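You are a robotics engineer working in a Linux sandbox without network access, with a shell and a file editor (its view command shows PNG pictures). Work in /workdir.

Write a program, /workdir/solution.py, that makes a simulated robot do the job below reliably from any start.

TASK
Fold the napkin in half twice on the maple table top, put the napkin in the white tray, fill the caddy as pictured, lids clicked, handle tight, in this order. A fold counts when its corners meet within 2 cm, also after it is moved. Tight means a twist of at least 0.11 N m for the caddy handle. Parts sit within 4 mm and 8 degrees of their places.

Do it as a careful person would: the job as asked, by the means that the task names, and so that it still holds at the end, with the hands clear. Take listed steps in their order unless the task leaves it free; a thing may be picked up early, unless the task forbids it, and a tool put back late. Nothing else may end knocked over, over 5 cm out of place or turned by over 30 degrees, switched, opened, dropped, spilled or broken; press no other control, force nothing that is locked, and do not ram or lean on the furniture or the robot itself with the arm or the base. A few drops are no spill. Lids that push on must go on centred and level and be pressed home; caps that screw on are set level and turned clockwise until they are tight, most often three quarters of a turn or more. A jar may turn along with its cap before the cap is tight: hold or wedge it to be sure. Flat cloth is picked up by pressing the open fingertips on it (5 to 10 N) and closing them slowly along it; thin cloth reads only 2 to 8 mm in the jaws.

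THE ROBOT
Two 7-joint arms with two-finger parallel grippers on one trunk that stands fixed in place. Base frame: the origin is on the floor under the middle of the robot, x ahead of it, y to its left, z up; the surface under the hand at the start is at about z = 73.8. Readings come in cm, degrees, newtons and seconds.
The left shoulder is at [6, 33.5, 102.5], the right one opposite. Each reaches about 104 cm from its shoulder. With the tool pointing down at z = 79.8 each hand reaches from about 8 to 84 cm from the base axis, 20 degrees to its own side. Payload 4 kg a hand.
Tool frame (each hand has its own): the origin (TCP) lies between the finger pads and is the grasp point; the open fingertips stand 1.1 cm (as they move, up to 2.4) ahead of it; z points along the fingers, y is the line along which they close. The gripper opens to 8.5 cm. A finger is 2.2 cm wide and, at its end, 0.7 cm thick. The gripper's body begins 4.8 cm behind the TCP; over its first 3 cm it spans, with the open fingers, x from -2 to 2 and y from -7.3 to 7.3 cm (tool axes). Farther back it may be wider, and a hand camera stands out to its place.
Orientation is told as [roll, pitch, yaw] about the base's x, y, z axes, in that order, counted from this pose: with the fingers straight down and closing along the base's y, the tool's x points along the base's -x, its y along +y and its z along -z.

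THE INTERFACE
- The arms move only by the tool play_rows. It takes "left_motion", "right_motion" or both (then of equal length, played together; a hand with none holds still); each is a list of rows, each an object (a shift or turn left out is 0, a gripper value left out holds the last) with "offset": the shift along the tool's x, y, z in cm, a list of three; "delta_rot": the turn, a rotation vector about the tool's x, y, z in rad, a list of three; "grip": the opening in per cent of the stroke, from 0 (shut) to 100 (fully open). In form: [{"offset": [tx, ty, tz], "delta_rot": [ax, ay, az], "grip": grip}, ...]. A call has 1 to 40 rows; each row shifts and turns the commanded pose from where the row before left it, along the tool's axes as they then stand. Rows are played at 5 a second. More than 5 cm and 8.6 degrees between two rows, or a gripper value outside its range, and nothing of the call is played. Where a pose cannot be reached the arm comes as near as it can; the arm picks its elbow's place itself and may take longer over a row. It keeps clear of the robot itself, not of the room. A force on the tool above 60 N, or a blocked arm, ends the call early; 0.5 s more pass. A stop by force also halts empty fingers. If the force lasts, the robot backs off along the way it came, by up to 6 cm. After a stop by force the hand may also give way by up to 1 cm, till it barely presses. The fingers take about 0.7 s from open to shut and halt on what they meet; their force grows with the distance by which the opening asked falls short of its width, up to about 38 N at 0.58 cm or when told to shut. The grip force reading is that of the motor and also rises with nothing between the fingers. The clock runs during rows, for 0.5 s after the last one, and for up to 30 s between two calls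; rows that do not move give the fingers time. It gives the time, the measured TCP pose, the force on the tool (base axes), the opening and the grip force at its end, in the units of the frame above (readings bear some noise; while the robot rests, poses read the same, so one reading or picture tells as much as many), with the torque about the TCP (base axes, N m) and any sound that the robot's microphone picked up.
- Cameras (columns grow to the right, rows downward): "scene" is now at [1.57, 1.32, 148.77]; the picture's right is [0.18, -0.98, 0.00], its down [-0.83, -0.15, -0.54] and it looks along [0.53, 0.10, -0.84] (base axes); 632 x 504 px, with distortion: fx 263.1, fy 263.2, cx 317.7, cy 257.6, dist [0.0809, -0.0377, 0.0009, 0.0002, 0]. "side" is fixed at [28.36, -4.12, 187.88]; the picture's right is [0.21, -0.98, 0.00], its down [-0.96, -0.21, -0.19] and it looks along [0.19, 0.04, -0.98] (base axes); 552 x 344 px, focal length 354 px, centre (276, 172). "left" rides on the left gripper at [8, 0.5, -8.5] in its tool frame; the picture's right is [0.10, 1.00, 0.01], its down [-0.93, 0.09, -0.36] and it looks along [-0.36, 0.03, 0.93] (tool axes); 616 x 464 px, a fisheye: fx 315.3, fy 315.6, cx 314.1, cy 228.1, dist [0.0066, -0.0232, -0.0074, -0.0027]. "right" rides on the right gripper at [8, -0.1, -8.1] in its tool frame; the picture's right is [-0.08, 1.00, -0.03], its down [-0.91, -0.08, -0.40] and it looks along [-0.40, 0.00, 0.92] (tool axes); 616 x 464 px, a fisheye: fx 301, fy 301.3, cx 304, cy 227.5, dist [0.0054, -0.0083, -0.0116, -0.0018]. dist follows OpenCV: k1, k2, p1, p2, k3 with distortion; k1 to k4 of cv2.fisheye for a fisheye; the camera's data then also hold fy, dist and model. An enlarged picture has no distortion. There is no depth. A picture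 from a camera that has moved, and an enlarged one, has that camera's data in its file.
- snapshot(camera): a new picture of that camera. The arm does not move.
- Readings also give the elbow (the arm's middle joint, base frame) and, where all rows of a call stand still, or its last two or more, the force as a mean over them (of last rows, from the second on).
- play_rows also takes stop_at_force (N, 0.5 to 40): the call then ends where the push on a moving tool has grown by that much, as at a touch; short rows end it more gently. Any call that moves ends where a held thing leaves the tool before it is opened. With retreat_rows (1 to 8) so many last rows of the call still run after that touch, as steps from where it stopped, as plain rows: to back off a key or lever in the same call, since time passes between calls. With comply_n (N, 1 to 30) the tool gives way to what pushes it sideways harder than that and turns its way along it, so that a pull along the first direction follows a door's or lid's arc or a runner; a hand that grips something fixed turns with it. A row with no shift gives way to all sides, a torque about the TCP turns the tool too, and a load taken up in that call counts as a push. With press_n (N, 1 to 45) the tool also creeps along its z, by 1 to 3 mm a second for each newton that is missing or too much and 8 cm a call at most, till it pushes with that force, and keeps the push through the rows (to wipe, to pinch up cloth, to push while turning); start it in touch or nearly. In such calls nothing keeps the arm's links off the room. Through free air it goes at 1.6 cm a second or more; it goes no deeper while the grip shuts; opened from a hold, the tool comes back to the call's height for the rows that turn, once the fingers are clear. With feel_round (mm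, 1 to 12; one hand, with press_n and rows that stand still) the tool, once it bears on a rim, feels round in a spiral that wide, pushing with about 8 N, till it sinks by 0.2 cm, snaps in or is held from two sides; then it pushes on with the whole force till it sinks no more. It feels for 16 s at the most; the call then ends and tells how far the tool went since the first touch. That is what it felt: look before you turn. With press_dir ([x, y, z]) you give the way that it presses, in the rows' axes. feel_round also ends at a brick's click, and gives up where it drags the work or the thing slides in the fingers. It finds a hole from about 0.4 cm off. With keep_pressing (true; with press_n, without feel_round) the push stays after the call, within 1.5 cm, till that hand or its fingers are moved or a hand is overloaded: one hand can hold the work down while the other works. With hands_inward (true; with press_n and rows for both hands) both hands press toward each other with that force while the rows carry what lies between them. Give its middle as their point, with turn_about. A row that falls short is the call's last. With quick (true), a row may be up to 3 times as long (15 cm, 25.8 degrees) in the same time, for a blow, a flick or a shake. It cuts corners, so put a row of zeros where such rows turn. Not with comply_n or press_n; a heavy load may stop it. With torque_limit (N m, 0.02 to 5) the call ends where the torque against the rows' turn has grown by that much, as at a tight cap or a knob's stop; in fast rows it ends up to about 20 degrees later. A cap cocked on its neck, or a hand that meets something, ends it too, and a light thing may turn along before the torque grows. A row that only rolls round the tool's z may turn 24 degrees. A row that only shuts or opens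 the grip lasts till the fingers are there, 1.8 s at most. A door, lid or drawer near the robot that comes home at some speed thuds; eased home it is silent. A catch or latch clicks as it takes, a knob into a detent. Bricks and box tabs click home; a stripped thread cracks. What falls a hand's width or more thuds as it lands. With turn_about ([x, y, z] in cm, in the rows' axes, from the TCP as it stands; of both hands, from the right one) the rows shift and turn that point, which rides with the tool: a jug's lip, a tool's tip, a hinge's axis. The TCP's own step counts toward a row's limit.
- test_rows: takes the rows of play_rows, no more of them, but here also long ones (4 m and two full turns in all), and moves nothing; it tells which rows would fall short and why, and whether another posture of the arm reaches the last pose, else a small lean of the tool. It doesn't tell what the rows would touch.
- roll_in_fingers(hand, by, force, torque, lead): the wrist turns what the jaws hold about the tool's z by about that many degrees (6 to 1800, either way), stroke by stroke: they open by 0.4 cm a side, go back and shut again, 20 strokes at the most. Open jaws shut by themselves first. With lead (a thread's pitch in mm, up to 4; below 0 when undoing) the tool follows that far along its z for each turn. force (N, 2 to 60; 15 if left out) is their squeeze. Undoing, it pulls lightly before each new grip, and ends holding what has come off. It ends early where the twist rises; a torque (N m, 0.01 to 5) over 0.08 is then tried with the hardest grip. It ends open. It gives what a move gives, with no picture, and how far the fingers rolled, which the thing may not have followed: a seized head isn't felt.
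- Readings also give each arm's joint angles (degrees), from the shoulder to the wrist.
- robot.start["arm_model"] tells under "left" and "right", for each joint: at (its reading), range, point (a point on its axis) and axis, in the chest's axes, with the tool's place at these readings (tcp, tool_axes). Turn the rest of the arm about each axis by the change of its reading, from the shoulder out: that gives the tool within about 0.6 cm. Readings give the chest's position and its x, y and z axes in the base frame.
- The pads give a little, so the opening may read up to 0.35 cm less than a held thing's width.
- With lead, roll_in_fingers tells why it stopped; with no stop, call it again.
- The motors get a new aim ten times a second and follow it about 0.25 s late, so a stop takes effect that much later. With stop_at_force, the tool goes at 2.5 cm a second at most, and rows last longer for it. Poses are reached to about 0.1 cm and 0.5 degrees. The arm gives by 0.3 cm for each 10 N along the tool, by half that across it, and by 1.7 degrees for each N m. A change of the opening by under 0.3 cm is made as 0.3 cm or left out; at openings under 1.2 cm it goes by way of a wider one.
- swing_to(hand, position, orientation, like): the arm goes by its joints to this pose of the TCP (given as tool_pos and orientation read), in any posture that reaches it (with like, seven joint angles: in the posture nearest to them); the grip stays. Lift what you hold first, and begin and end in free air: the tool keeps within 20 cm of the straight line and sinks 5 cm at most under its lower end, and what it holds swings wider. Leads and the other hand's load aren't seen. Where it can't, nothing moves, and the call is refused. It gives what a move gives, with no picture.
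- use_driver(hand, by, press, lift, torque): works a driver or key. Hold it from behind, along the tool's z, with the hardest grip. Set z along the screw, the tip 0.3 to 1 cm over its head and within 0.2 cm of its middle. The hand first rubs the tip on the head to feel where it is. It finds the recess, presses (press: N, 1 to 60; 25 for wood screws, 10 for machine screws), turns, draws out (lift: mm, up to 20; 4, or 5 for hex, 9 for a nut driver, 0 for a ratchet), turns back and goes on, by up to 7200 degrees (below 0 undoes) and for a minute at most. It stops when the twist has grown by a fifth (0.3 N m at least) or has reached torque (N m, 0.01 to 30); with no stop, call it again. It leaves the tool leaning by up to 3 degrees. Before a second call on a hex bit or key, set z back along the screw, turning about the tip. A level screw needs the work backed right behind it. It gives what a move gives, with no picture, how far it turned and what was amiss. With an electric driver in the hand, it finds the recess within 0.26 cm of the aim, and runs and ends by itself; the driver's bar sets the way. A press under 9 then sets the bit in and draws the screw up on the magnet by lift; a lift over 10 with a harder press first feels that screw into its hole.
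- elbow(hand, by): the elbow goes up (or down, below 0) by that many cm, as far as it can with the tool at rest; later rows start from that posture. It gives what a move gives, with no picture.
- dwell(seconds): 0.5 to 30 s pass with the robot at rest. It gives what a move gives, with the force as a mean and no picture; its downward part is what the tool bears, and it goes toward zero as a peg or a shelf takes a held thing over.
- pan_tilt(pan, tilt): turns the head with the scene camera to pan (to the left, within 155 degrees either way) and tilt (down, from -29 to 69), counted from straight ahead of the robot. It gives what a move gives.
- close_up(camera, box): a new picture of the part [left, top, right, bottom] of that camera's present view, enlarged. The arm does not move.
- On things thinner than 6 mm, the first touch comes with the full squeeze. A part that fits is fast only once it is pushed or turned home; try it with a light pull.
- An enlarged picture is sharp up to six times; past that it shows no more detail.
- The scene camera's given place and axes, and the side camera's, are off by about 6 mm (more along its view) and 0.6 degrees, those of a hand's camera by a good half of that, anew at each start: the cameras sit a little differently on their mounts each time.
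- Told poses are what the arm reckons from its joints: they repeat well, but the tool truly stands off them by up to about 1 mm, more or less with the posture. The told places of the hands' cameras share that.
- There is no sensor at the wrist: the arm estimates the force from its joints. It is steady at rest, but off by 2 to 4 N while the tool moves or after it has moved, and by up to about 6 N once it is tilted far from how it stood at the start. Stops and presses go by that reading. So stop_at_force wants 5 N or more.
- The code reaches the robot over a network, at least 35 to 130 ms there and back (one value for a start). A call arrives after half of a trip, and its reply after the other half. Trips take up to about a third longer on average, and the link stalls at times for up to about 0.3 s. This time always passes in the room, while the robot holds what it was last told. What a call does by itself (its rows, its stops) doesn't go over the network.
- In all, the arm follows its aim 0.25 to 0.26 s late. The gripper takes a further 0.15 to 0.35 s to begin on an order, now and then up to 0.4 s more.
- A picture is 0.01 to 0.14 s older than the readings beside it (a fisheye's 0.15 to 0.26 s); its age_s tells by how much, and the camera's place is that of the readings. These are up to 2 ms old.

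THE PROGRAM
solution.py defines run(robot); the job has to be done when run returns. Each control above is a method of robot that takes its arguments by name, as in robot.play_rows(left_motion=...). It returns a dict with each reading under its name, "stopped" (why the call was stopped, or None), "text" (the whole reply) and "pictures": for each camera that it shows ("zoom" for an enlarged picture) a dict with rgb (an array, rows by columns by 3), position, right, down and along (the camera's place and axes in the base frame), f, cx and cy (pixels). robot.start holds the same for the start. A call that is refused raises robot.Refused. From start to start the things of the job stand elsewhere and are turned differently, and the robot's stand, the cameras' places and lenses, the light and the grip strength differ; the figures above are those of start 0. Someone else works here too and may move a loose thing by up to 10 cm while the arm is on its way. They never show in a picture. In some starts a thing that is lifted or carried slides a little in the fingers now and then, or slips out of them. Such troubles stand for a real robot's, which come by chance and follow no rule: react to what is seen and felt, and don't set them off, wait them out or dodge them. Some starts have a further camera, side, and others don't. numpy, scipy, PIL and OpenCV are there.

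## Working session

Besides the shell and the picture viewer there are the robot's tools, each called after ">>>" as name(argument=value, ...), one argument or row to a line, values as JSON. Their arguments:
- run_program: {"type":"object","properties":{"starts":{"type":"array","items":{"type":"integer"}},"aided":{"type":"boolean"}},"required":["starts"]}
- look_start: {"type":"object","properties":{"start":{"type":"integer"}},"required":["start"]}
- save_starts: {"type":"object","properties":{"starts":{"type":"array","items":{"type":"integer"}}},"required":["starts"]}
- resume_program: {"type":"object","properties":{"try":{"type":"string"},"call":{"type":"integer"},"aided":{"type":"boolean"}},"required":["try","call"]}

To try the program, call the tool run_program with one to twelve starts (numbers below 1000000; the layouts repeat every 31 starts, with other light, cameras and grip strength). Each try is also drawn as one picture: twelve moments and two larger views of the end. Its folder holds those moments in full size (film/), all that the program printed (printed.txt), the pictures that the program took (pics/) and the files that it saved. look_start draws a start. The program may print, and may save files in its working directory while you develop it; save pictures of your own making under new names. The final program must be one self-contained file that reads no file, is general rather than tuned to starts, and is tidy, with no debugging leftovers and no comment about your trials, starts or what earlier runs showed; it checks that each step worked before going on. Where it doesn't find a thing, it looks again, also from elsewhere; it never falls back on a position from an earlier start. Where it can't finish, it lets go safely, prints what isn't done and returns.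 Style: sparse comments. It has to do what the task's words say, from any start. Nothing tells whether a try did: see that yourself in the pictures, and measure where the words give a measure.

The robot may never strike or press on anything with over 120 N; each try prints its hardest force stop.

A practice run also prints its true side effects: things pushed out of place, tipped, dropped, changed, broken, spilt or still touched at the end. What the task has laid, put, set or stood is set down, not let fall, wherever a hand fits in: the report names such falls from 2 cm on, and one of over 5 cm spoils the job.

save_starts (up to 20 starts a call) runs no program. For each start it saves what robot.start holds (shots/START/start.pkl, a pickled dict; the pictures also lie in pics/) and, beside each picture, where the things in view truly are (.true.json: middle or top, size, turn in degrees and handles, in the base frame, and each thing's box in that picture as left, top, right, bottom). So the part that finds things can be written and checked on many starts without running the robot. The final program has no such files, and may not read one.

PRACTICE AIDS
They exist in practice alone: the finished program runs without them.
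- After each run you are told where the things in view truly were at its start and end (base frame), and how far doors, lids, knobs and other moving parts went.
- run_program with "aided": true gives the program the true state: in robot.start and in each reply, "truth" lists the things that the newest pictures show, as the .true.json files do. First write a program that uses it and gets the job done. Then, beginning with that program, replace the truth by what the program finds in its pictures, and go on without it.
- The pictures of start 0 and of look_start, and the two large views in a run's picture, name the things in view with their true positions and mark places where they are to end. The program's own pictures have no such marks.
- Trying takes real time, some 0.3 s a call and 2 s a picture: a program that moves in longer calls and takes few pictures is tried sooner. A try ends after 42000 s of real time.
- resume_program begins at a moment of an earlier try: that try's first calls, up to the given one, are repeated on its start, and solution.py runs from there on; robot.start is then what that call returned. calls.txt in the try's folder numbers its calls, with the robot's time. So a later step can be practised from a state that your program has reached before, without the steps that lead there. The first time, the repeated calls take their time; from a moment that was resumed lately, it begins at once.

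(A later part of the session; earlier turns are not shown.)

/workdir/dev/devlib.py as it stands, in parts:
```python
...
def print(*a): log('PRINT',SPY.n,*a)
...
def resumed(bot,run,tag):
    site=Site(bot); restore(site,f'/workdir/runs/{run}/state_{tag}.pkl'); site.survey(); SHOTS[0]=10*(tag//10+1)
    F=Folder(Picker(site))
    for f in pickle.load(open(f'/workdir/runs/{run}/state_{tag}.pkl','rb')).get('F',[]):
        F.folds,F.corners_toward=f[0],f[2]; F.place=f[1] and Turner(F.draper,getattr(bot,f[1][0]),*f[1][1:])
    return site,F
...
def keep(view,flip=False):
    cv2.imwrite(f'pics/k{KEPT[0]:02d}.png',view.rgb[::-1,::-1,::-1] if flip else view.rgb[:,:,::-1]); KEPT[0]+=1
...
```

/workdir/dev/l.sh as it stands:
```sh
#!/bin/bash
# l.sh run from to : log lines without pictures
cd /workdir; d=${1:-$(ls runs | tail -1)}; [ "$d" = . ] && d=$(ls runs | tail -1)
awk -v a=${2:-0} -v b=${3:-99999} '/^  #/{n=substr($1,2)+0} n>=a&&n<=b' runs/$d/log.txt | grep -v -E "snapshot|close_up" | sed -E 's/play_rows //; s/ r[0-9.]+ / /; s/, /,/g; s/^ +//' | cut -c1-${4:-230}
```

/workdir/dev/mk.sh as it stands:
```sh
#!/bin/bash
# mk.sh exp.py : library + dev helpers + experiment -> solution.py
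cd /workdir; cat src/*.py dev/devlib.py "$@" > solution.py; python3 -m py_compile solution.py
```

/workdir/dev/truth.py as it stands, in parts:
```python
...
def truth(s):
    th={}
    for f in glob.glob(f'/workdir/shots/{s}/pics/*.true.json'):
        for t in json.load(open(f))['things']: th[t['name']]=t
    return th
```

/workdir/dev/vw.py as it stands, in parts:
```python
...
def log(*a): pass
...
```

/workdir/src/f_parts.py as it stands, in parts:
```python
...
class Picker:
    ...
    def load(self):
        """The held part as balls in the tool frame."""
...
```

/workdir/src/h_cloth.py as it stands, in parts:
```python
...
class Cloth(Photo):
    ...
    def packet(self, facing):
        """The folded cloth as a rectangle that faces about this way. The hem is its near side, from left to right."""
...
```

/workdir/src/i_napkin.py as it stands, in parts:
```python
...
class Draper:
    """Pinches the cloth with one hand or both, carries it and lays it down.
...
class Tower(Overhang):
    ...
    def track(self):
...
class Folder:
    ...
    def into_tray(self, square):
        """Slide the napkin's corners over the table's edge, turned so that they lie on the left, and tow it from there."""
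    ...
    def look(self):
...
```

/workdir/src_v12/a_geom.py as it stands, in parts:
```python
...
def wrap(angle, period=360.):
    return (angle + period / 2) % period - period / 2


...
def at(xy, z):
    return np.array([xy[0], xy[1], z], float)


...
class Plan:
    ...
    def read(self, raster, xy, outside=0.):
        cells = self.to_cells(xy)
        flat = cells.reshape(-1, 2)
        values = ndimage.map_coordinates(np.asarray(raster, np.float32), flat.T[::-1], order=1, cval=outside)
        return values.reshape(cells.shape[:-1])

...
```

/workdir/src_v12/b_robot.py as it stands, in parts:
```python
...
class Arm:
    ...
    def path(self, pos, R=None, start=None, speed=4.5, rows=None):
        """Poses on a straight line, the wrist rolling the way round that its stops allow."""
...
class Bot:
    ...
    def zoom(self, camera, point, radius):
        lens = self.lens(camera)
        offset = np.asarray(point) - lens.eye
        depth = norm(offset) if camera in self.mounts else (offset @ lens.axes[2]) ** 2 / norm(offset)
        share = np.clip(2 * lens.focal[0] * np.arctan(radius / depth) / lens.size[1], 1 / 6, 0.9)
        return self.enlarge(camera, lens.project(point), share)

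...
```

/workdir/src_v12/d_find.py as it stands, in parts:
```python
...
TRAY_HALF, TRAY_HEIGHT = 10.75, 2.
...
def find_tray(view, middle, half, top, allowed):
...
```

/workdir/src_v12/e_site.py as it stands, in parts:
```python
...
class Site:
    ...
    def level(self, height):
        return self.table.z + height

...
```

```bash
cd /workdir && cat src/h_cloth.py; cat dev/devlib.py dev/t3.py dev/s3.sh; ls; ls runs 2>/dev/null | tail -3
```

```text
NAPKIN, CHECK, HEM = 32., 1.165, 0.855

Corner = collections.namedtuple('Corner', 'xy yaw score plain')
Packet = collections.namedtuple('Packet', 'hem yaw length depth area flatness')
Border = collections.namedtuple('Border', 'xy yaw plainness')


def standard(values):
    values = values - values.mean(-1, keepdims=True)
    return values / (np.linalg.norm(values, axis=-1, keepdims=True) + 1e-9)


def checkedness(blue, window):
    """How well the samples in a window show stripes along both of its axes, from 0 to about 1."""
    waves = [np.abs(standard(blue) @ np.exp(1j * np.pi * part(window) / CHECK)) for part in (np.real, np.imag)]
    return 2 * np.min(waves, 0) / np.sqrt(len(window))


class Cloth(Photo):
    """The checked napkin as a picture shows it."""

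    def __init__(self, site, view, middle, half):
        self.table = table = site.table
        self.eye = view.eye
        self.view = view  # DEV
        super().__init__(view, middle, half, site.level(0.2), 0.15)
        self.blue = -self.tint.real - self.tint.imag
        open_top = table.in_view(view, self.xy, table.z, 5) & ~self.covered(view, table.z, site.posts(['napkin', 'tray']))
        open_top &= self.rgb.max(2) > 25
        checks = open_top & (self.blue > 0.2) & (hue_gap(self.tint, 'blue') < 35)
        checks = self.reshaped(self.reshaped(checks, cv2.MORPH_OPEN, 0.15), cv2.MORPH_CLOSE, 1.1)
        near = ndimage.distance_transform_edt(~self.largest(checks)) * self.cell
        bare = ~self.covered(view, table.z, site.posts(['napkin'])) & ~site.in_tray(self.xy, 0.)
        bare &= (table.local(self.xy)[..., 0] > -0.3) | (self.rgb.max(2) > 0.75 * np.median(self.rgb.max(2)[near < 1]))
        pale = table.woodiness(self.tint) < 0.5
        self.mask = self.largest(self.reshaped(open_top & pale & (near <= 1.9 * bare), cv2.MORPH_OPEN, 0.3))
        self.spots = self.xy[self.mask]
        self.area = len(self.spots) * self.cell ** 2

    def reshaped(self, mask, operation, radius):
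        return cv2.morphologyEx(mask.astype(np.uint8), operation, self.disc(radius)) > 0

    @staticmethod
    def largest(mask):
        labels, count = ndimage.label(mask)
        return labels == 1 + np.argmax(np.bincount(labels.ravel(), minlength=2)[1:])

    def covered(self, view, z, posts):
        """The cells that these posts hide."""
        mask = np.zeros((self.n, self.n), np.uint8)
        for *xy, radius, top in posts:
            ends = self.to_cells([xy, view.eye[:2] + (xy - view.eye[:2]) * (view.eye[2] - z) / (view.eye[2] - z - top)])
            cv2.line(mask, *np.round(ends).astype(int).tolist(), 1, int(2 * radius / self.cell) + 2)
        return mask > 0

    def pick(self, raster, places):
        cells = (places - complex(*self.origin)) / self.cell + (0.5 + 0.5j)
        return raster[cells.imag.astype(int).clip(0, self.n - 1), cells.real.astype(int).clip(0, self.n - 1)]

    def likely_corners(self):
        """Places that look like the napkin's own corners. Their edges run along yaw and yaw + 90 degrees."""
        steps = HEM + (np.arange(-2, 9) + 0.5) * CHECK / 3
        patch = np.add.outer(steps, 1j * steps).ravel()
        patch = patch[np.abs(patch) < 4.3]
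        around = np.r_[steps - 0.5j, 1j * steps - 0.5]
        first, second = ((-1) ** ((part(patch) - HEM) // CHECK) for part in (np.real, np.imag))
        patterns = standard(np.array([first + second, first - second]))
        share = self.mean(self.mask, 2.5)
        rim = self.reshaped(self.mask, cv2.MORPH_DILATE, 0.7) & (share > 0.14) & (share < 0.33)
        places, yaws = self.xy[rim] @ [1, 1j], np.arange(0, 360, 4)
        scores = np.zeros((self.n, self.n))
        kinds = np.zeros((self.n, self.n), int)
        trials = []
        for spin in np.exp(1j * np.radians(yaws)):
            inner, outer = (np.add.outer(places, offsets * spin) for offsets in (patch, around))
            shape = self.pick(self.mask, inner).mean(1) ** 2 * (1 - self.pick(self.mask, outer).mean(1))
            trials += list(np.abs(patterns @ standard(self.pick(self.blue, inner)).T) * shape)
        scores[rim], kinds[rim] = np.max(trials, 0), np.argmax(trials, 0)
        return [Corner(xy, yaws[kinds[cell] // 2], score, kinds[cell] % 2 == 0)
                for xy, cell, score in self.peaks(scores, 0.55, 6, 3.) if self.table.local(xy)[0] > -2.5]

    @property
    def corners(self):
        """The corners that lie flat and free."""
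        return [corner for corner in self.likely_corners if corner.score > 0.7]

    def near_corners(self):
        """The two corners of a whole hem that lies stretched out nearest to the robot, or none."""
        def is_hem(a, b):
            length, course = norm(a.xy - b.xy), heading(b.xy - a.xy)
            askew = max(abs(wrap(course - a.yaw)), abs(wrap(course + 90 - b.yaw)))
            if NAPKIN - 0.9 < length < NAPKIN + 1.5 and askew < 12:
                return a.score + b.score > 1.35
            return a.plain != b.plain and 22 < length < NAPKIN + 1.5 and askew < 30 and min(a.score, b.score) > 0.7

        pairs = [pair for pair in itertools.permutations(self.likely_corners, 2) if is_hem(*pair)]
        return min(pairs, key=lambda pair: self.table.local(pair[0].xy + pair[1].xy)[0], default=())

    def footprint(self):
        """The spots that are cloth even if the heap stands up and hides the table behind it."""
        sight = self.spots - self.eye[:2]
        return self.spots[self.read(self.mask, self.spots + 2.2 * sight / (self.eye[2] - self.table.z)) > 0.5]

    def border(self):
        """Points a centimetre apart, anticlockwise round the cloth, and how plainly each lies on a flat, straight hem."""
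        line = max(cv2.findContours(self.mask.astype(np.uint8), cv2.RETR_EXTERNAL, cv2.CHAIN_APPROX_NONE)[0], key=len)
        line = ndimage.gaussian_filter1d(self.to_xy(line[::-1, 0]), 2, axis=0, mode='wrap') @ [1, 1j]
        walked = np.cumsum(np.abs(line - np.roll(line, 1)))
        line = np.interp(np.arange(1, walked[-1]), walked, line)
        chords = np.roll(line, -3) - np.roll(line, 3)
        window = np.add.outer(np.arange(-7.5, 8), 1j * np.arange(1, 9)).ravel() * CHECK / 4
        blue = self.pick(self.blue, line[:, None] + np.outer(chords / np.abs(chords), window))
        plainness = checkedness(blue, window) * np.interp(np.abs(chords), [5.5, 5.85], [0, 1])
        return Border(np.c_[line.real, line.imag], np.degrees(np.angle(chords)), plainness)

    def inner_spots(self):
        depth = ndimage.distance_transform_edt(self.mask) * self.cell
        return self.xy[depth >= min(6., 0.9 * depth.max())]

    def packet(self, facing):
        """The folded cloth as a rectangle that faces about this way. The hem is its near side, from left to right."""
        yaw = facing + wrap(cv2.minAreaRect(self.spots.astype(np.float32))[2] - facing, 90)
        ahead, aside = (self.spots @ way(yaw + np.array([0, 90]))).T
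        hem = []
        for side in (1, -1):
            near = ahead[side * aside > (side * aside).max() - 4].min()
            hem.append(spun((near, side * (side * aside[ahead < near + 4]).max()), yaw))
        depths = [np.ptp(ahead[np.abs(aside - middle) < 1]) for middle in np.percentile(aside, [15, 30, 50, 70, 85])]
        return Packet(np.array(hem), heading(hem[0] - hem[1]) - 90, norm(hem[0] - hem[1]), np.median(depths), self.area,
                      max(self.regularity(self.spots.mean(0), yaw + tweak) for tweak in range(-8, 9, 2)))

    def regularity(self, middle, yaw):
        """How evenly the checks run on round about a place."""
        window = np.add.outer(np.arange(-15, 15), 1j * np.arange(-15, 15)).ravel() * CHECK / 3
        return checkedness(self.pick(self.blue, complex(*middle) + window * complex(*way(yaw))), window)

    def posts(self):
        """The heap as upright cylinders, highest in its middle."""
        depth = (ndimage.distance_transform_edt(self.mask) * self.cell)[::8, ::8]
        keep = (depth > 0.5) & ((depth < 2) | (np.indices(depth.shape) % 2 == 0).all(0))
        return [(*xy, min(d, 2.), min(1 + d, 4.5)) for xy, d in zip(self.xy[::8, ::8][keep], depth[keep])]


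# ---- dev helpers ----
import time, pickle, os, re
_LOG = open('log.txt', 'w', buffering=1)
np.set_printoptions(precision=2, suppress=True, linewidth=200)
def log(*a): _LOG.write(' '.join(map(str,a))+'\n')
def print(*a): log('PRINT',SPY.n,*a)
class Spy:
    def __init__(s, robot):
        s._r = robot; s.Refused = robot.Refused; s.n = 0; s.t0 = time.time(); s.truth = {}
        s.resumed = None
        s.start = robot.start
        if 'arm_model' not in robot.start or robot.start.get('time_s', 1) > 0:
            k = int(re.search(r'start(\d+)', os.getcwd()).group(1))
            s.start = pickle.load(open(f'/workdir/dev/starts/{k}.pkl', 'rb')); s.resumed = robot.start
        else:
            k = int(re.search(r'start(\d+)', os.getcwd()).group(1))
            pickle.dump(dict(robot.start), open(f'/workdir/dev/starts/{k}.pkl', 'wb'))
        s.k = k; s.begin = s.now = robot.start.get('time_s', 0)
        for t in (s.start.get('truth') or []) + (robot.start.get('truth') or []): s.truth[t['name']] = t
    def over(s): return s.now > s.begin + P.get('cap', 600)
    def __getattr__(s, name):
        def f(**kw):
            t = time.time(); s.n += 1
            try: o = getattr(s._r, name)(**kw)
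            except s.Refused as e:
                log(f'  #{s.n} {name} REFUSED {e}'); raise
            if s.resumed is not None and not s.begin: s.begin = o.get('time_s', 0)
            s.now = o.get('time_s', s.now)
            for th in o.get('truth') or []: s.truth[th['name']] = th
            hs = [h for h in ('left', 'right') if h + '_motion' in kw or kw.get('hand') == h]
            ex = ' '.join(f"{h[0].upper()} {o[h+'_tool_pos']} {o[h+'_orientation']} F{o[h+'_force']} g{o[h+'_finger_gap']} j{[round(x) for x in o[h+'_joint angles']]}" for h in hs if h + '_tool_pos' in o)
            opt = {k: v for k, v in kw.items() if 'motion' not in k and k not in ('hand', 'position', 'orientation', 'like')}
            log(f"  #{s.n} {name} {opt or ''} r{time.time()-t:.1f} t{o.get('time_s','')} {ex} {(o.get('stopped') or '')[:150]}")
            return o
        return f
def dev_bot(robot):
    global SPY
    SPY = Spy(robot); bot = Bot(SPY)
    if SPY.resumed is not None:
        bot.state.update(SPY.resumed)
        if 'left_tool_pos' not in SPY.resumed: bot.wait(0.5)
        bot.look('scene')
    return bot
def nap(tag=''):
    n = SPY.truth.get('napkin')
    if n: log('NAP', tag, n['own_corners'], 'open', n['lies_open'], 'top', n['top_z'], {k: v for k, v in n.items() if k not in ('own_corners', 'lies_open', 'top_z', 'box', 'name', 'corners')})
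    return n and np.array(n['own_corners'])

FS=[]
_fi=Folder.__init__
def _finit(s,p): _fi(s,p); FS[:]=[s]
Folder.__init__=_finit
def checkpoint(site,tag):
    """state for resume_program"""
    b=site.bot; plain=lambda s:s and tuple(s)
    d=dict(errors=b.errors,whites=b.whites,wood=b.wood,table=dict(site.table.__dict__),caddy=plain(site.caddy),tray=plain(site.tray),parts={n:tuple(p) for n,p in site.parts.items()},
           fitted=site.fitted,ahead=site.ahead,arm=site.arm.name,heap=site.heap,n=SPY.n,F=[(f.folds,f.place and (f.place.arm.name,f.place.corner,f.place.yaw+90*f.place.arm.side),f.corners_toward) for f in FS])
    pickle.dump(d,open(f'state_{tag}.pkl','wb'))
def restore(site,path):
    d=pickle.load(open(path,'rb')); b=site.bot
    b.errors,b.whites,b.wood=d['errors'],d['whites'],d['wood']; site.table=Table.__new__(Table); site.table.__dict__.update(d['table'])
    site.caddy,site.tray=Sighting(*d['caddy']),Sighting(*d['tray']); site.parts={n:Sighting(*p) for n,p in d['parts'].items()}
    site.fitted,site.ahead,site.arm,site.heap=d['fitted'],d['ahead'],getattr(b,d['arm']),d['heap']; SPY.n+=d['n']
def check(site):
    T=SPY.truth
    nm=lambda n:'caddy handle' if n[1]=='wooden' else n[1]+(' sprinkle shaker' if n[0].endswith('shaker') else ' shaker lid')
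    if T: log('CHECK z %.2f'%(site.table.z-T['maple table top']['top'][2]),len(site.parts),np.array([norm(p.xy-T[nm(n)]['centre'][:2]) for n,p in site.parts.items() if nm(n) in T]))
def guarded(f):
    def run(robot):
        try: f(dev_bot(robot))
        except Exception:
            import traceback; log(traceback.format_exc())
    return run
SHOTS=[0]
def snapshot(site):
    """table-aligned top view with mask outline and corners"""
    tb,c=site.table,site.cloth; k=0.14
    S,Tt=np.meshgrid(np.arange(42,-4,-k),np.arange(80,20,-k),indexing='ij')
    xy=tb.corner+S[...,None]*tb.inward+Tt[...,None]*tb.leftward
    im=c.view.sample(np.dstack([xy,np.full(S.shape,tb.z+.2)])).copy()
    m=c.read(c.mask,xy)>0.5; im[m&~ndimage.binary_erosion(m)]=(0,255,0)
    px=lambda p:tuple(int(v) for v in ((np.array([42,80])-tb.local(p))/k)[::-1])
    for q in c.corners: cv2.circle(im,px(q.xy),7,(255,0,0),1)
    n=SPY.truth.get('napkin')
    if n:
        cs=np.array(n['own_corners'])
        for i,p in enumerate(cs): cv2.putText(im,str(i),px(p),0,0.45,(255,255,0),1)
        D=np.linalg.norm(cs[:,None]-cs,axis=2)
        log('NAP',SHOTS[0],'call',SPY.n,n['lies_open'],*((' '.join('%.1f,%.1f,%.1f'%(*tb.local(p),p[2]-tb.z) for p in cs),'near',np.sort(D,1)[:,1].round(1),'spread %.1f'%D.max()) if np.sort(D,1)[:,1].max()<6 else ()))
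    cv2.imwrite(f'pics/9{SHOTS[0]:02d}.png',im[:,:,::-1]); checkpoint(site,SHOTS[0]); dump(site,SHOTS[0]); SHOTS[0]+=1
def dump(site,tag):
    d=dict(site.cloth.view.__dict__); d['rgb']=cv2.imencode('.jpg',d['rgb'],[cv2.IMWRITE_JPEG_QUALITY,98,cv2.IMWRITE_JPEG_SAMPLING_FACTOR,cv2.IMWRITE_JPEG_SAMPLING_FACTOR_444])[1]
    pickle.dump((d,SPY.truth.get('napkin')),open(f'view_{tag}.pkl','wb'))
def resumed(bot,run,tag):
    site=Site(bot); restore(site,f'/workdir/runs/{run}/state_{tag}.pkl'); site.survey(); SHOTS[0]=10*(tag//10+1)
    F=Folder(Picker(site))
    for f in pickle.load(open(f'/workdir/runs/{run}/state_{tag}.pkl','rb')).get('F',[]):
        F.folds,F.corners_toward=f[0],f[2]; F.place=f[1] and Turner(F.draper,getattr(bot,f[1][0]),*f[1][1:])
    return site,F
def hanging(site,tag='HANG',arms=None):
    if not SPY.truth: return
    b=site.bot; tb=site.table; m=np.mean([a.tip for a in arms or b.arms],0); keep(b.zoom('scene',m-7*UP,16))
    log(tag,' '.join('%.1f,%.1f,%.1f'%(*(tb.local(p)-tb.local(m)),p[2]-m[2]) for p in np.array(SPY.truth['napkin']['own_corners'])))

import json
P={}
def params(**d):
    q=json.load(open('/workdir/dev/queue.json')); P.update(d)
    if q: P.update(q[0]); log('PARAMS',q[0]); json.dump(q[1:],open('/workdir/dev/queue.json','w'))
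KEPT=[0]
def keep(view,flip=False):
    cv2.imwrite(f'pics/k{KEPT[0]:02d}.png',view.rgb[::-1,::-1,::-1] if flip else view.rgb[:,:,::-1]); KEPT[0]+=1
def lag(site):
    if not P.get('lag'): return
    b=site.bot; b.wait(0.5); c=np.array(SPY.truth['napkin']['own_corners']); log(' lag',np.linalg.norm(c-b.right.tip,axis=1).round(1),b.left.gap,b.right.gap)
def lag2(site,tag=''):
    b=site.bot; b.wait(0.5); c=site.table.local(np.array(SPY.truth['napkin']['own_corners']))
    log(' ',tag,'len %.1f lag %.1f %.1f across %.1f %.1f s %.1f %.1f mid %.1f'%(c[0,1]-c[1,1],c[3,1]-c[0,1],c[1,1]-c[2,1],c[3,0]-c[0,0],c[2,0]-c[1,0],c[0,0],c[1,0],c[:,1].mean()-site.table.local(b.right.tip)[1]),b.left.gap,b.right.gap)
def ridge(site):
    if SPY.truth: keep(site.bot.zoom('scene',(site.bot.left.tip+site.bot.right.tip)/2,14))
def corners(site,tag=''):
    if not SPY.truth: return
    site.bot.look('scene'); tb=site.table
    log(' ',tag,' '.join('%.1f,%.1f,%.1f'%(*tb.local(p),p[2]-tb.z) for p in np.array(SPY.truth['napkin']['own_corners'])),'g',site.bot.left.gap,site.bot.right.gap,'call',SPY.n)
def verdict(site):
    if not SPY.truth: return
    site.park(); site.bot.look('scene'); T=SPY.truth; c=T['sprinkle caddy']; z=T['maple table top']['top'][2]; c0=[t for t in SPY.start['truth'] if t['name']=='sprinkle caddy'][0]
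    f=lambda n,xy:'%.2f/%.1f'%(norm(np.array(T[n]['centre'][:2])-xy),T[n]['centre'][2]-z) if n in T else '?'
    yaw=site.caddy.yaw+wrap(c['yaw']-site.caddy.yaw,90); w=lambda k:np.array(c['centre'][:2])+spun(WELLS[k],yaw)
    log('END caddy %.1f %d'%(norm(np.subtract(c['centre'],c0['centre'])),wrap(c['yaw']-c0['yaw'])),'H',f('caddy handle',c['centre'][:2]),'S',*[f(k+' sprinkle shaker',w(k)) for k in WELLS],'L',*[f(k+' shaker lid',w(k)) for k in WELLS])
def corner_zoom(site):
    if not SPY.truth: return
    c=np.array(SPY.truth['napkin']['own_corners']); v=site.bot.zoom('scene',c.mean(0),5); keep(v)
    d=dict(v.__dict__); d['rgb']=cv2.imencode('.png',d['rgb'])[1]; pickle.dump((d,c),open(f'corner_{SHOTS[0]-1}.pkl','wb'))
@guarded
def run(bot):
    P['cap']=700
    site=Site(bot)
    site.explore(); site.feel_table(); site.calibrate(); check(site); snapshot(site)
    p=Picker(site); F=Folder(p); log('lane',F.lane())
    try: F.fold_away(); log('NAPKIN DONE',SPY.now)
    except Trouble as t: log('NAPKIN FAILED',t); return
    keep(bot.zoom('scene',at(site.tray.xy,site.table.z),17))
    try: Assembly(p).build()
    finally: verdict(site); keep(bot.zoom('scene',at(site.caddy.xy,site.table.z+3),12))
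#!/bin/bash
# s3.sh n [width] : very compact stories
cd /workdir; dev/s2.sh $1 9999 | sed -E 's/\| beneath[^|]*//g; s/\| opened[^|]*/|fold1/g; s/\| taken [^|]* g ([0-9.]+) ([0-9.]+) c([0-9]+)/|take \1 \2 c\3/g; s/\|packet [^ ]+ /|pk /g; s/\|lane[^|]*//; s/\|pull[^|]*\|N[^|]*\|arc[^|]*/|fold2/g; s/\|lengths ([0-9.]+ [0-9.]+)[^|]*/|len \1/g; s/place T([a-z])[a-z]+ /T\1 /g; s/P [0-9]+ ([LR]),[-0-9.]+,[0-9.]+,([0-9.]+)(,R,[^|]*)?/\1\2/g; s/\|track ([0-9]+ [0-9]+)[^|]*/|tow \1/g; s/N([0-9]+) 0\.(5|4)[0-9]* near ([0-9.]+) ([0-9.]+) ([0-9.]+) [0-9.]+ spread [0-9.]+/N\1 \3,\4,\5/g; s/near [0-9. ]+spread/spr/g; s/\|N([0-9]+) 0\./ \1:./g; s/\|twists[^|]* ([-0-9.]+)/|tw \1/g' | cut -c1-${2:-1800}
__pycache__
dev
pics
runs
shots
solution.py
src
src_v10
src_v11
src_v12
src_v6
src_v7
src_v8
src_v9
start0
120_start4
120_start6
120_start9
```

```bash
cd /workdir && ls runs/120_start6 runs/120_start6/film | head -80; grep -v '^  #' runs/120_start6/log.txt | cut -c1-220 | tail -40
```

```text
runs/120_start6:
calls.txt
corner_13.pkl
corner_14.pkl
corner_15.pkl
film
film.png
log.txt
pics
printed.txt
solution.py
state_0.pkl
state_1.pkl
state_10.pkl
state_11.pkl
state_12.pkl
state_13.pkl
state_14.pkl
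state_15.pkl
state_2.pkl
state_3.pkl
state_4.pkl
state_5.pkl
state_6.pkl
state_7.pkl
state_8.pkl
state_9.pkl
view_0.pkl
view_1.pkl
view_10.pkl
view_11.pkl
view_12.pkl
view_13.pkl
view_14.pkl
view_15.pkl
view_2.pkl
view_3.pkl
view_4.pkl
view_5.pkl
view_6.pkl
view_7.pkl
view_8.pkl
view_9.pkl

runs/120_start6/film:
00_0s.png
01_40s.png
02_85s.png
03_132s.png
04_195s.png
05_259s.png
06_351s.png
07_431s.png
08_569s.png
09_679s.png
10_798s.png
11_856s.png
NAP 6 call 90 0.78
NAP 7 call 104 0.84
pinched 4 [('left', [7.1, 58.3], 0.67), ('right', [5.8, 28.0], 0.67)]
stretched 29.7 -> 31.4 pull 1.3 6
NAP 8 call 121 0.82
lengths [26.2 26.1] span 31.4 side [ 16.28 -15.97]
place Turner left 59 19
NAP 9 call 126 0.79
  half 21.6,27.3,3.9 -1.9,27.7,-2.9 -1.5,59.6,-2.8 21.7,59.6,3.7 g 0.19 0.19 call 127
  down -1.0,27.3,-0.1 -1.7,27.3,-3.0 -2.2,59.1,-4.0 -0.9,59.8,-0.2 g 0.19 0.19 call 129
  opened -1.6,27.7,-3.3 -1.7,27.3,-3.1 -0.9,59.1,-4.6 -1.6,59.5,-3.6 g 3.97 4.03 call 132
slide right 2
NAP 10 call 140 0.5 2.3,28.1,0.1 2.5,27.8,0.1 -2.5,58.2,-2.8 -2.8,58.7,-1.5 near [0.4 0.4 1.4 1.4] spread 31.4
packet [[-4.3, 58.6], [2.5, 27.2]] [ 32.1   16.71 534.38   0.89]
slide right 2
NAP 11 call 147 0.5 2.3,28.1,0.1 2.4,27.8,0.1 -2.4,58.6,-1.0 -1.8,59.0,0.1 near [0.3 0.3 1.3 1.3] spread 31.5
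packet [[-3.0, 58.8], [2.4, 27.2]] [ 32.13  16.68 534.67   0.88]
  beneath 2.3,28.1,0.1 2.4,27.8,0.1 -2.2,58.3,1.8 -1.2,59.0,2.7 g 5.95 6.05 call 153
  taken -1.1,56.8,0.9: 2.3,28.1,0.1 2.4,27.8,0.1 -2.1,58.5,1.7 -1.2,59.5,2.1 g 0.19 6.05 call 155
pull 0.5
NAP 12 call 162 0.48 2.8,28.4,0.1 2.9,28.1,0.1 -1.3,58.7,1.9 -0.4,59.6,2.3 near [0.3 0.3 1.3 1.3] spread 31.8
arc 13 [[-23.0, 21.0], [-28.0, -10.0]]
  over 3.0,27.8,0.2 3.1,27.4,0.2 1.9,30.2,3.1 3.1,29.9,4.0 g 0.19 0.8 call 164
NAP 13 call 172 0.26 2.7,27.8,0.1 2.9,27.6,0.1 2.6,28.3,0.4 3.5,27.3,0.3 near [0.3 0.3 0.6 0.7] spread 1.3
packet [[0.6, 43.3], [2.8, 26.9]] [ 16.57  16.93 276.26   0.87]
place Tower left 43 119
slide right 3
NAP 14 call 181 0.27 -2.7,43.4,-0.5 -2.9,43.1,-0.6 -2.4,43.6,0.2 -3.0,42.5,0.0 near [0.4 0.4 0.8 0.9] spread 1.3
packet [[-3.3, 42.9], [4.0, 28.2]] [ 16.44  16.57 273.69   0.89]
place Tower left 43 119
  beneath -1.1,42.9,3.5 -1.1,42.4,3.2 -1.0,43.1,3.9 -1.6,41.9,3.6 g 6.05 6.02 call 190
  taken -1.2,40.5,1.0: -1.3,43.5,2.6 -1.6,43.0,2.2 -0.6,44.0,2.9 -1.6,43.0,2.4 g 0.29 6.02 call 192
track 107 0 [[-1.0, 40.0], [15.0, 56.0], [31.0, 79.0]] [-103. -107.]
NAP 15 call 201 0.25 34.2,79.4,1.7 33.9,79.7,1.8 33.9,79.0,3.4 33.4,79.8,3.1 near [0.4 0.4 1.  1. ] spread 1.8
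packet [[19.5, 75.8], [21.8, 61.1]] [ 14.88  16.59 240.68   0.35]
NAPKIN DONE 431.3
hole 0.25377524
twists [0.   0.25 0.22] 0.26
slid ('shaker', 'pink') (array([0.07, 0.08]), 0.92)
END caddy 0.4 -7 H 0.00/7.0 S 0.06/3.8 0.07/3.8 0.08/3.8 0.07/3.8 L 0.06/6.8 0.07/6.8 0.08/6.8 0.07/6.8
```

View /workdir/runs/120_start6/film.png

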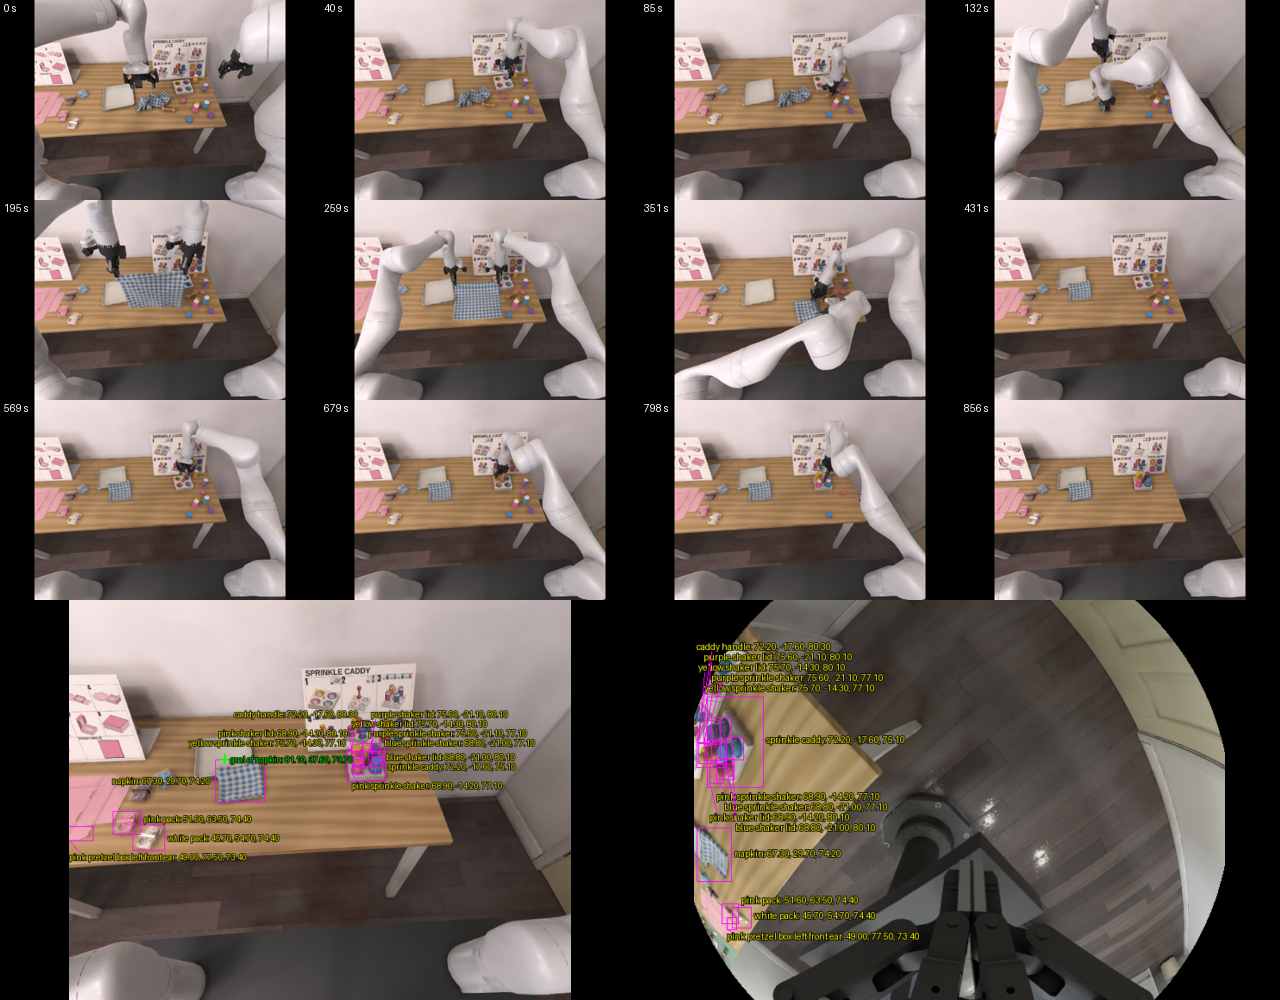

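```bash
cd /workdir && dev/l.sh 120_start6 181 202 260; python3 - <<'E'
import pickle,numpy as np
for t in (0,13,14,15):
    d=pickle.load(open(f'/workdir/runs/120_start6/state_{t}.pkl','rb')); tb=d['table']
    xy=np.array(d['tray'][0]); print(t,xy,d['tray'][1:],[(xy-tb['corner'])@tb[k] for k in ('inward','leftward')],tb['yaw'],tb['z'])
E
ls runs/120_start6/pics | tail -30
```

```text
NAP 14 call 181 0.27 -2.7,43.4,-0.5 -2.9,43.1,-0.6 -2.4,43.6,0.2 -3.0,42.5,0.0 near [0.4 0.4 0.8 0.9] spread 1.3
packet [[-3.3,42.9],[4.0,28.2]] [ 16.44  16.57 273.69   0.89]
place Tower left 43 119
#184  t393.0 L [35.92,21.44,91.92] [39.2,-6.6,-166.4] F[0.5,0.4,0.9] g6.05 j[-44,22,-34,130,-42,44,28] 
#185 elbow {'by': 25} t394.3 L [36.03,21.43,91.92] [39.4,-6.6,-166.5] F[0.1,1.8,1.5] g6.05 j[-33,20,-20,130,-46,48,34] 
#186  t397.2 L [36.67,5.22,78.3] [60.3,0.1,-174.8] F[-0.1,0.6,-1.0] g6.05 j[-18,64,-25,135,-109,41,115] 
#187  t398.8 L [36.69,5.35,73.77] [59.7,-0.2,-174.7] F[1.1,0.4,1.6] g6.05 j[-16,71,-22,132,-111,42,121] 
#188 {'stop_at_force': 10} t401.8 L [37.3,-0.7,73.78] [60.3,0.1,-174.7] F[0.7,1.3,-0.2] g6.05 j[-6,71,-25,129,-122,44,122] 
#189  t407.1 L [37.93,-0.76,77.83] [59.8,0.2,-174.7] F[1.5,0.5,0.0] g6.05 j[-8,64,-28,131,-121,40,117] 
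beneath -1.1,42.9,3.5 -1.1,42.4,3.2 -1.0,43.1,3.9 -1.6,41.9,3.6 g 6.05 6.02 call 190
#191  t409.7 L [37.73,1.24,75.5] [60.4,-0.2,-174.4] F[0.0,0.6,3.6] g0.29 j[-11,69,-26,131,-118,42,120] 
taken -1.2,40.5,1.0: -1.3,43.5,2.6 -1.6,43.0,2.2 -0.6,44.0,2.9 -1.6,43.0,2.4 g 0.29 6.02 call 192
track 107 0 [[-1.0,40.0],[15.0,56.0],[31.0,79.0]] [-103. -107.]
#194  t419.7 L [61.57,24.94,79.59] [26.1,-0.5,82.9] F[-0.6,-0.1,1.1] g0.29 j[6,71,-6,36,5,99,87] 
#195  t423.2 L [69.92,38.01,77.76] [10.1,-0.5,79.1] F[0.5,-0.4,2.5] g0.29 j[-5,69,-6,38,8,83,101] 
#196  t424.4 L [69.94,38.05,77.87] [10.0,-0.5,79.1] F[0.2,-0.7,2.9] g1.6 j[-5,69,-6,38,8,83,101] 
#197  t426.1 L [70.58,37.89,81.73] [9.9,-0.4,79.1] F[-0.6,0.7,-0.3] g4.48 j[-5,68,-6,33,8,88,102] 
#198  t427.1 L [70.66,37.89,87.69] [9.9,-0.4,79.1] F[1.7,2.0,1.7] g4.48 j[-4,66,-6,26,8,97,103] 
#199  t431.3 L [34.1,53.6,107.15] [0.0,0.2,-143.4] F[-0.8,2.1,-0.3] g4.48 j[-14,5,25,97,-2,78,3] 
NAP 15 call 201 0.25 34.2,79.4,1.7 33.9,79.7,1.8 33.9,79.0,3.4 33.4,79.8,3.1 near [0.4 0.4 1.  1. ] spread 1.8
packet [[19.5,75.8],[21.8,61.1]] [ 14.88  16.59 240.68   0.35]
NAPKIN DONE 431.3
0 [65.96548395 30.12381855] (np.float64(10.222789200659992), 0.9935121093340524, 0j, 0.0) [np.float64(27.06140755082083), np.float64(71.22918143477926)] 0.3468577650765491 73.37001789623616
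13 [65.96734683 30.12395616] (np.float64(10.22222647845547), 0.9935994011641703, 0j, 0.0) [np.float64(27.06327122778699), np.float64(71.22930776037384)] 0.3468577650765491 73.37001789623616
14 [65.95822579 30.13458577] (np.float64(10.199039276130573), 0.996942974341653, 0j, 0.0) [np.float64(27.054214705200593), np.float64(71.23999239800212)] 0.3468577650765491 73.37001789623616
15 [65.95442295 30.13501615] (np.float64(10.198765792864744), 0.9968389017934348, 0j, 0.0) [np.float64(27.0504145404989), np.float64(71.24044579236815)] 0.3468577650765491 73.37001789623616
483_right.png
485_right.json
485_right.png
498_scene.json
498_scene.png
499_zoom.json
499_zoom.png
900.png
901.png
902.png
903.png
904.png
905.png
906.png
907.png
908.png
909.png
910.png
911.png
912.png
913.png
914.png
915.png
k00.png
k01.png
k02.png
k03.png
k04.png
k05.png
k06.png
```

```bash
cd /workdir && ls runs/120_start6/pics | grep -E '^(1[89]|20)[0-9]_.*png' ; python3 - <<'E'
import cv2,glob,numpy as np
fs=[f for f in sorted(glob.glob('/workdir/runs/120_start6/pics/*png')) if 180<=int((f.split('/')[-1][:3]).replace('k','9'))<=203]
ims=[cv2.resize(cv2.imread(f),(420,335)) for f in fs]
for f,i in zip(fs,ims): cv2.putText(i,f.split('/')[-1],(5,15),0,0.5,(0,0,255),1)
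while len(ims)%3: ims.append(ims[0]*0)
cv2.imwrite('/workdir/pics/m.png',np.vstack([np.hstack(ims[i:i+3]) for i in range(0,len(ims),3)]))
E
```

```text
183_scene.png
185_scene.png
186_zoom.png
192_zoom.png
195_scene.png
202_zoom.png
203_zoom.png
204_zoom.png
205_zoom.png
```

View /workdir/pics/m.png

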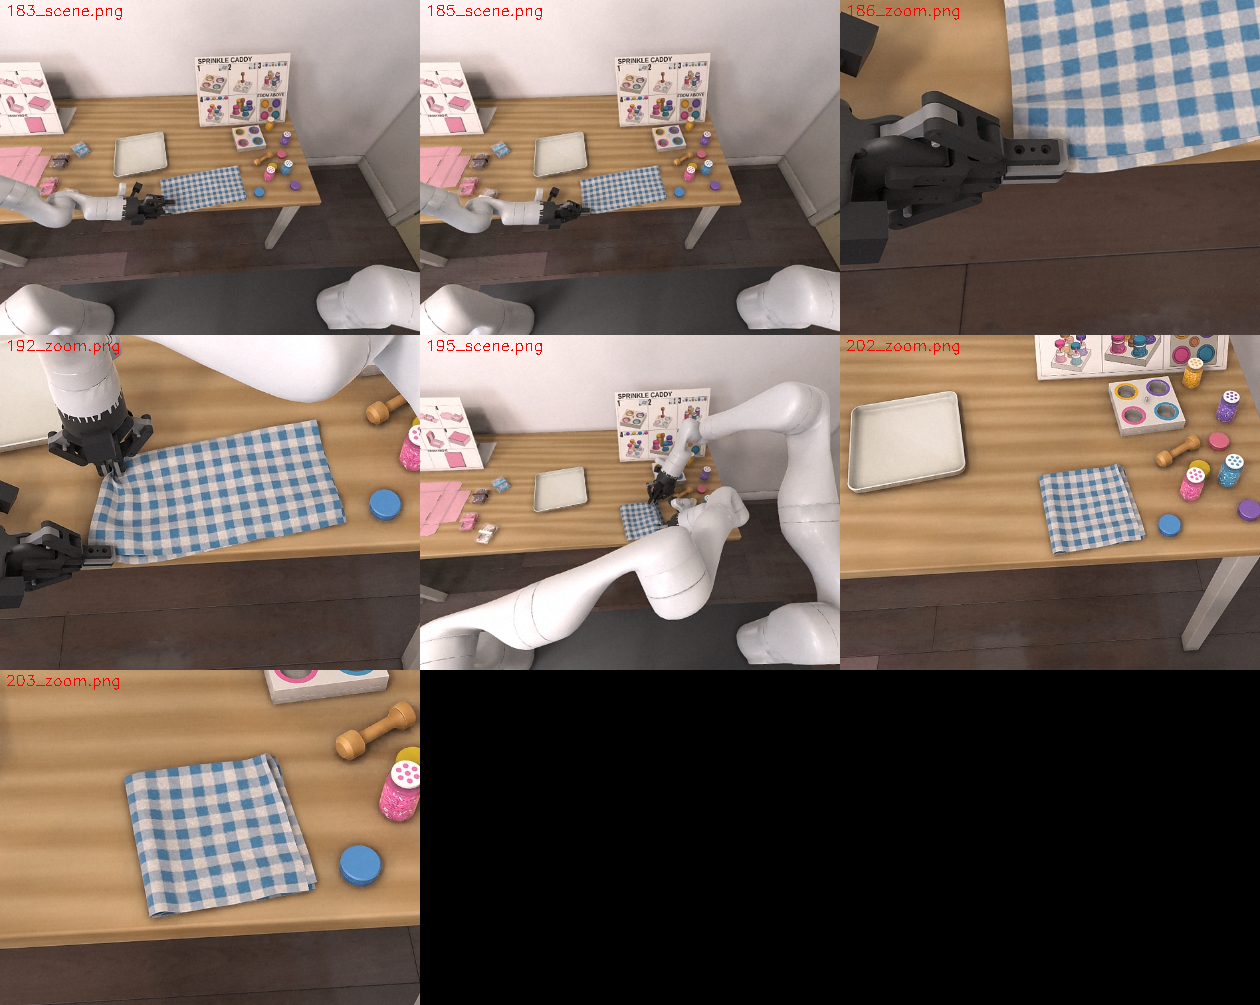

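```bash
cd /workdir && cat > dev/pm.py <<'E'
# pm.py run from to [cols]: montage of the program's pictures
import cv2,glob,numpy as np,sys
run,a,b=sys.argv[1],int(sys.argv[2]),int(sys.argv[3]); c=int(sys.argv[4]) if len(sys.argv)>4 else 3; pat=sys.argv[5] if len(sys.argv)>5 else ''
fs=[f for f in sorted(glob.glob(f'/workdir/runs/{run}/pics/*_*{pat}*png')) if a<=int(f.split('/')[-1].split('_')[0])<=b]
w=1260//c
ims=[cv2.resize(cv2.imread(f),(w,w*4//5),interpolation=cv2.INTER_AREA) for f in fs]
for f,i in zip(fs,ims): cv2.putText(i,f.split('/')[-1],(5,15),0,0.5,(0,0,255),1)
while len(ims)%c: ims.append(ims[0]*0)
cv2.imwrite('/workdir/pics/m.png',np.vstack([np.hstack(ims[i:i+c]) for i in range(0,len(ims),c)]))
E
python3 dev/pm.py 120_start6 214 245 4
```

```text
(no output)
```

View /workdir/pics/m.png

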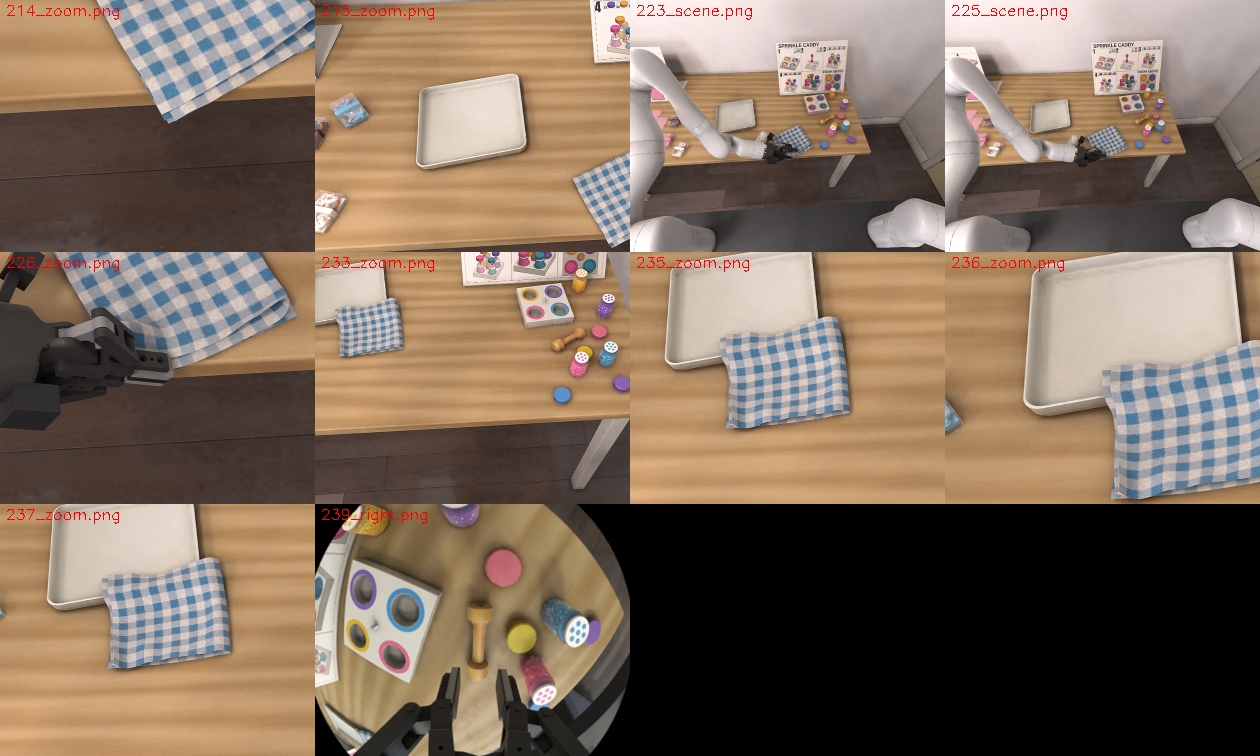

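```bash
cd /workdir && cat dev/vw.py; cat > dev/tows.py <<'E'
import glob,re,sys,os
exec(open('dev/vw.py').read())
for d in sorted(glob.glob('runs/*_start*')):
    n=int(d.split('/')[1].split('_')[0])
    if n<int(sys.argv[1]) or not os.path.exists(d+'/log.txt'): continue
    L=open(d+'/log.txt').read().split('\n')
    for i,l in enumerate(L):
        if l.startswith('track'):
            calls=[x for x in L[i+1:i+4] if 'play_rows' in x]
            nap=next((x for x in L[i+1:] if x.startswith('NAP ')),None)
            pre=next((x for x in L[i::-1] if x.startswith('NAP ')),'')
            if not nap: continue
            tag=int(nap.split()[1])
            try:
                site,tr=load(d.split('/')[1],tag)
                t=find_tray(site.cloth.view,site.tray.xy,28,site.level(TRAY_HEIGHT),site.table.in_view)
            except Exception as e: print(d,e); continue
            print(d[5:],' '.join(l.split()[1:3]),[re.findall(r'\] \[([^\]]*)\] F',c)[0] for c in calls[:2]],t and ((t.xy-site.tray.xy).round(1),round(wrap(t.yaw-site.tray.yaw,90))),'spread',pre.split()[-1:],nap.split()[-1])
E
python3 dev/tows.py 90
```

```text
# offline: load(run,tag) -> site with .cloth, truth
import pickle,glob,types
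src=''.join(open(f).read() for f in sorted(glob.glob('/workdir/src/*.py')))
exec(compile(src,'src','exec'))
np.set_printoptions(precision=2,suppress=True,linewidth=200)
def log(*a): pass
def snapshot(*a): pass
class Fake:
    Refused=KeyError
    def __init__(s,k): s.start=pickle.load(open(f'/workdir/dev/starts/{k}.pkl','rb'))
def load(run,tag):
    k=int(run.split('start')[1]); bot=Bot(Fake(k)); site=Site(bot); b=bot
    d=pickle.load(open(f'/workdir/runs/{run}/state_{tag}.pkl','rb'))
    b.errors,b.whites,b.wood=d['errors'],d['whites'],d['wood']; site.table=Table.__new__(Table); site.table.__dict__.update(d['table'])
    site.caddy,site.tray=Sighting(*d['caddy']),Sighting(*d['tray']); site.parts={n:Sighting(*p) for n,p in d['parts'].items()}
    site.fitted,site.ahead,site.arm,site.heap=d['fitted'],d['ahead'],getattr(b,d['arm']),d['heap']
    v,truth=pickle.load(open(f'/workdir/runs/{run}/view_{tag}.pkl','rb')); v['rgb']=cv2.imdecode(v['rgb'],1)
    view=View.__new__(View); view.__dict__.update(v)
    site.cloth=Cloth(site,view,site.table.spot(17,48),36)
    return site,truth
107_start29 156 [[0.0, ['59.5, -9.0, -172.9', '41.2, -7.1, 67.3'] (array([-0.,  0.]), 0) spread ['1.8'] 2.2
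114_start3 114 0 ['42.5, -14.2, 140.0', '43.2, -13.8, 77.1'] (array([0.1, 1. ]), -1) spread ['1.8'] 0.8
115_start10 110 0 ['31.9, 0.1, 100.0', '18.1, 0.3, 77.5'] (array([0.6, 0.2]), 1) spread ['1.2'] 1.0
115_start14 126 0 ['0.1, -0.1, 72.9', '-22.2, 0.2, 65.6'] (array([ 0.2, -0.2]), 0) spread ['1.9'] 1.3
115_start8 115 0 ['47.3, -15.0, 109.6', '42.3, -13.6, 148.1'] (array([ 0., -0.]), 0) spread ['1.4'] 0.6
116_start26 104 0 ['32.0, -0.2, 89.6', '18.1, 0.1, 66.2'] (array([-0.,  0.]), 0) spread ['1.6'] 1.2
116_start7 126 0 ['37.5, -6.1, 85.1', '23.7, -3.8, 109.1'] (array([ 0., -0.]), 0) spread ['1.5'] 1.4
120_start15 122 0 ['13.3, -0.2, 93.5', '-10.2, -0.1, 68.8'] (array([0.1, 0.1]), 0) spread ['1.9'] 2.3
120_start16 106 0 ['38.1, -0.3, 86.0', '20.2, -0.1, 80.3'] (array([ 0., -0.]), 0) spread ['1.6'] 1.4
120_start2 128 0 ['20.2, -0.1, 88.6', '30.3, 0.0, 137.6'] (array([0.1, 0.2]), 1) spread ['2.1'] 1.6
120_start4 91 0 ['39.9, 0.0, 93.6', '28.3, 0.2, 78.1'] (array([0.5, 0.2]), 1) spread ['0.8'] 1.0
120_start6 107 0 ['26.1, -0.5, 82.9', '10.1, -0.5, 79.1'] (array([15. ,  7.3]), 1) spread ['1.3'] 1.8
120_start9 102 0 ['33.8, -6.1, 97.4', '27.5, -5.1, 116.4'] (array([0., 0.]), 0) spread ['1.9'] 1.2
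```

```bash
cd /workdir && sed -n 178,186p runs/120_start6/calls.txt | cut -c1-150; cat > dev/t7.py <<'E'
@guarded
def run(bot):
    site,F=resumed(bot,'120_start6',14)
    F.look()
    old=Draper.follow
    def follow(self,tracks):
        (arm,track),=tracks.items()
        for i in range(0,len(track),6):
            old(self,{arm:track[i:i+7]})
            if i>=18:
                v=bot.zoom('scene',at(site.tray.xy,site.table.z),24); keep(v)
                t=find_tray(v,site.tray.xy,28,site.level(TRAY_HEIGHT),site.table.in_view)
                log('tow',i,arm.tip-[0,0,site.table.z],t and t.xy,[ (k,v.get('centre')) for k,v in SPY.truth.items() if 'tray' in k])
    Draper.follow=follow
    F.into_tray(F.packet())
    F.look()
E
dev/mk.sh dev/t7.py
```

```text
178 383.1 s play_rows
179 386.9 s play_rows
180 386.9 s close_up
181 387.1 s close_up
182 387.3 s close_up
183 387.4 s close_up
184 393.0 s play_rows
185 394.3 s elbow
186 397.2 s play_rows
```

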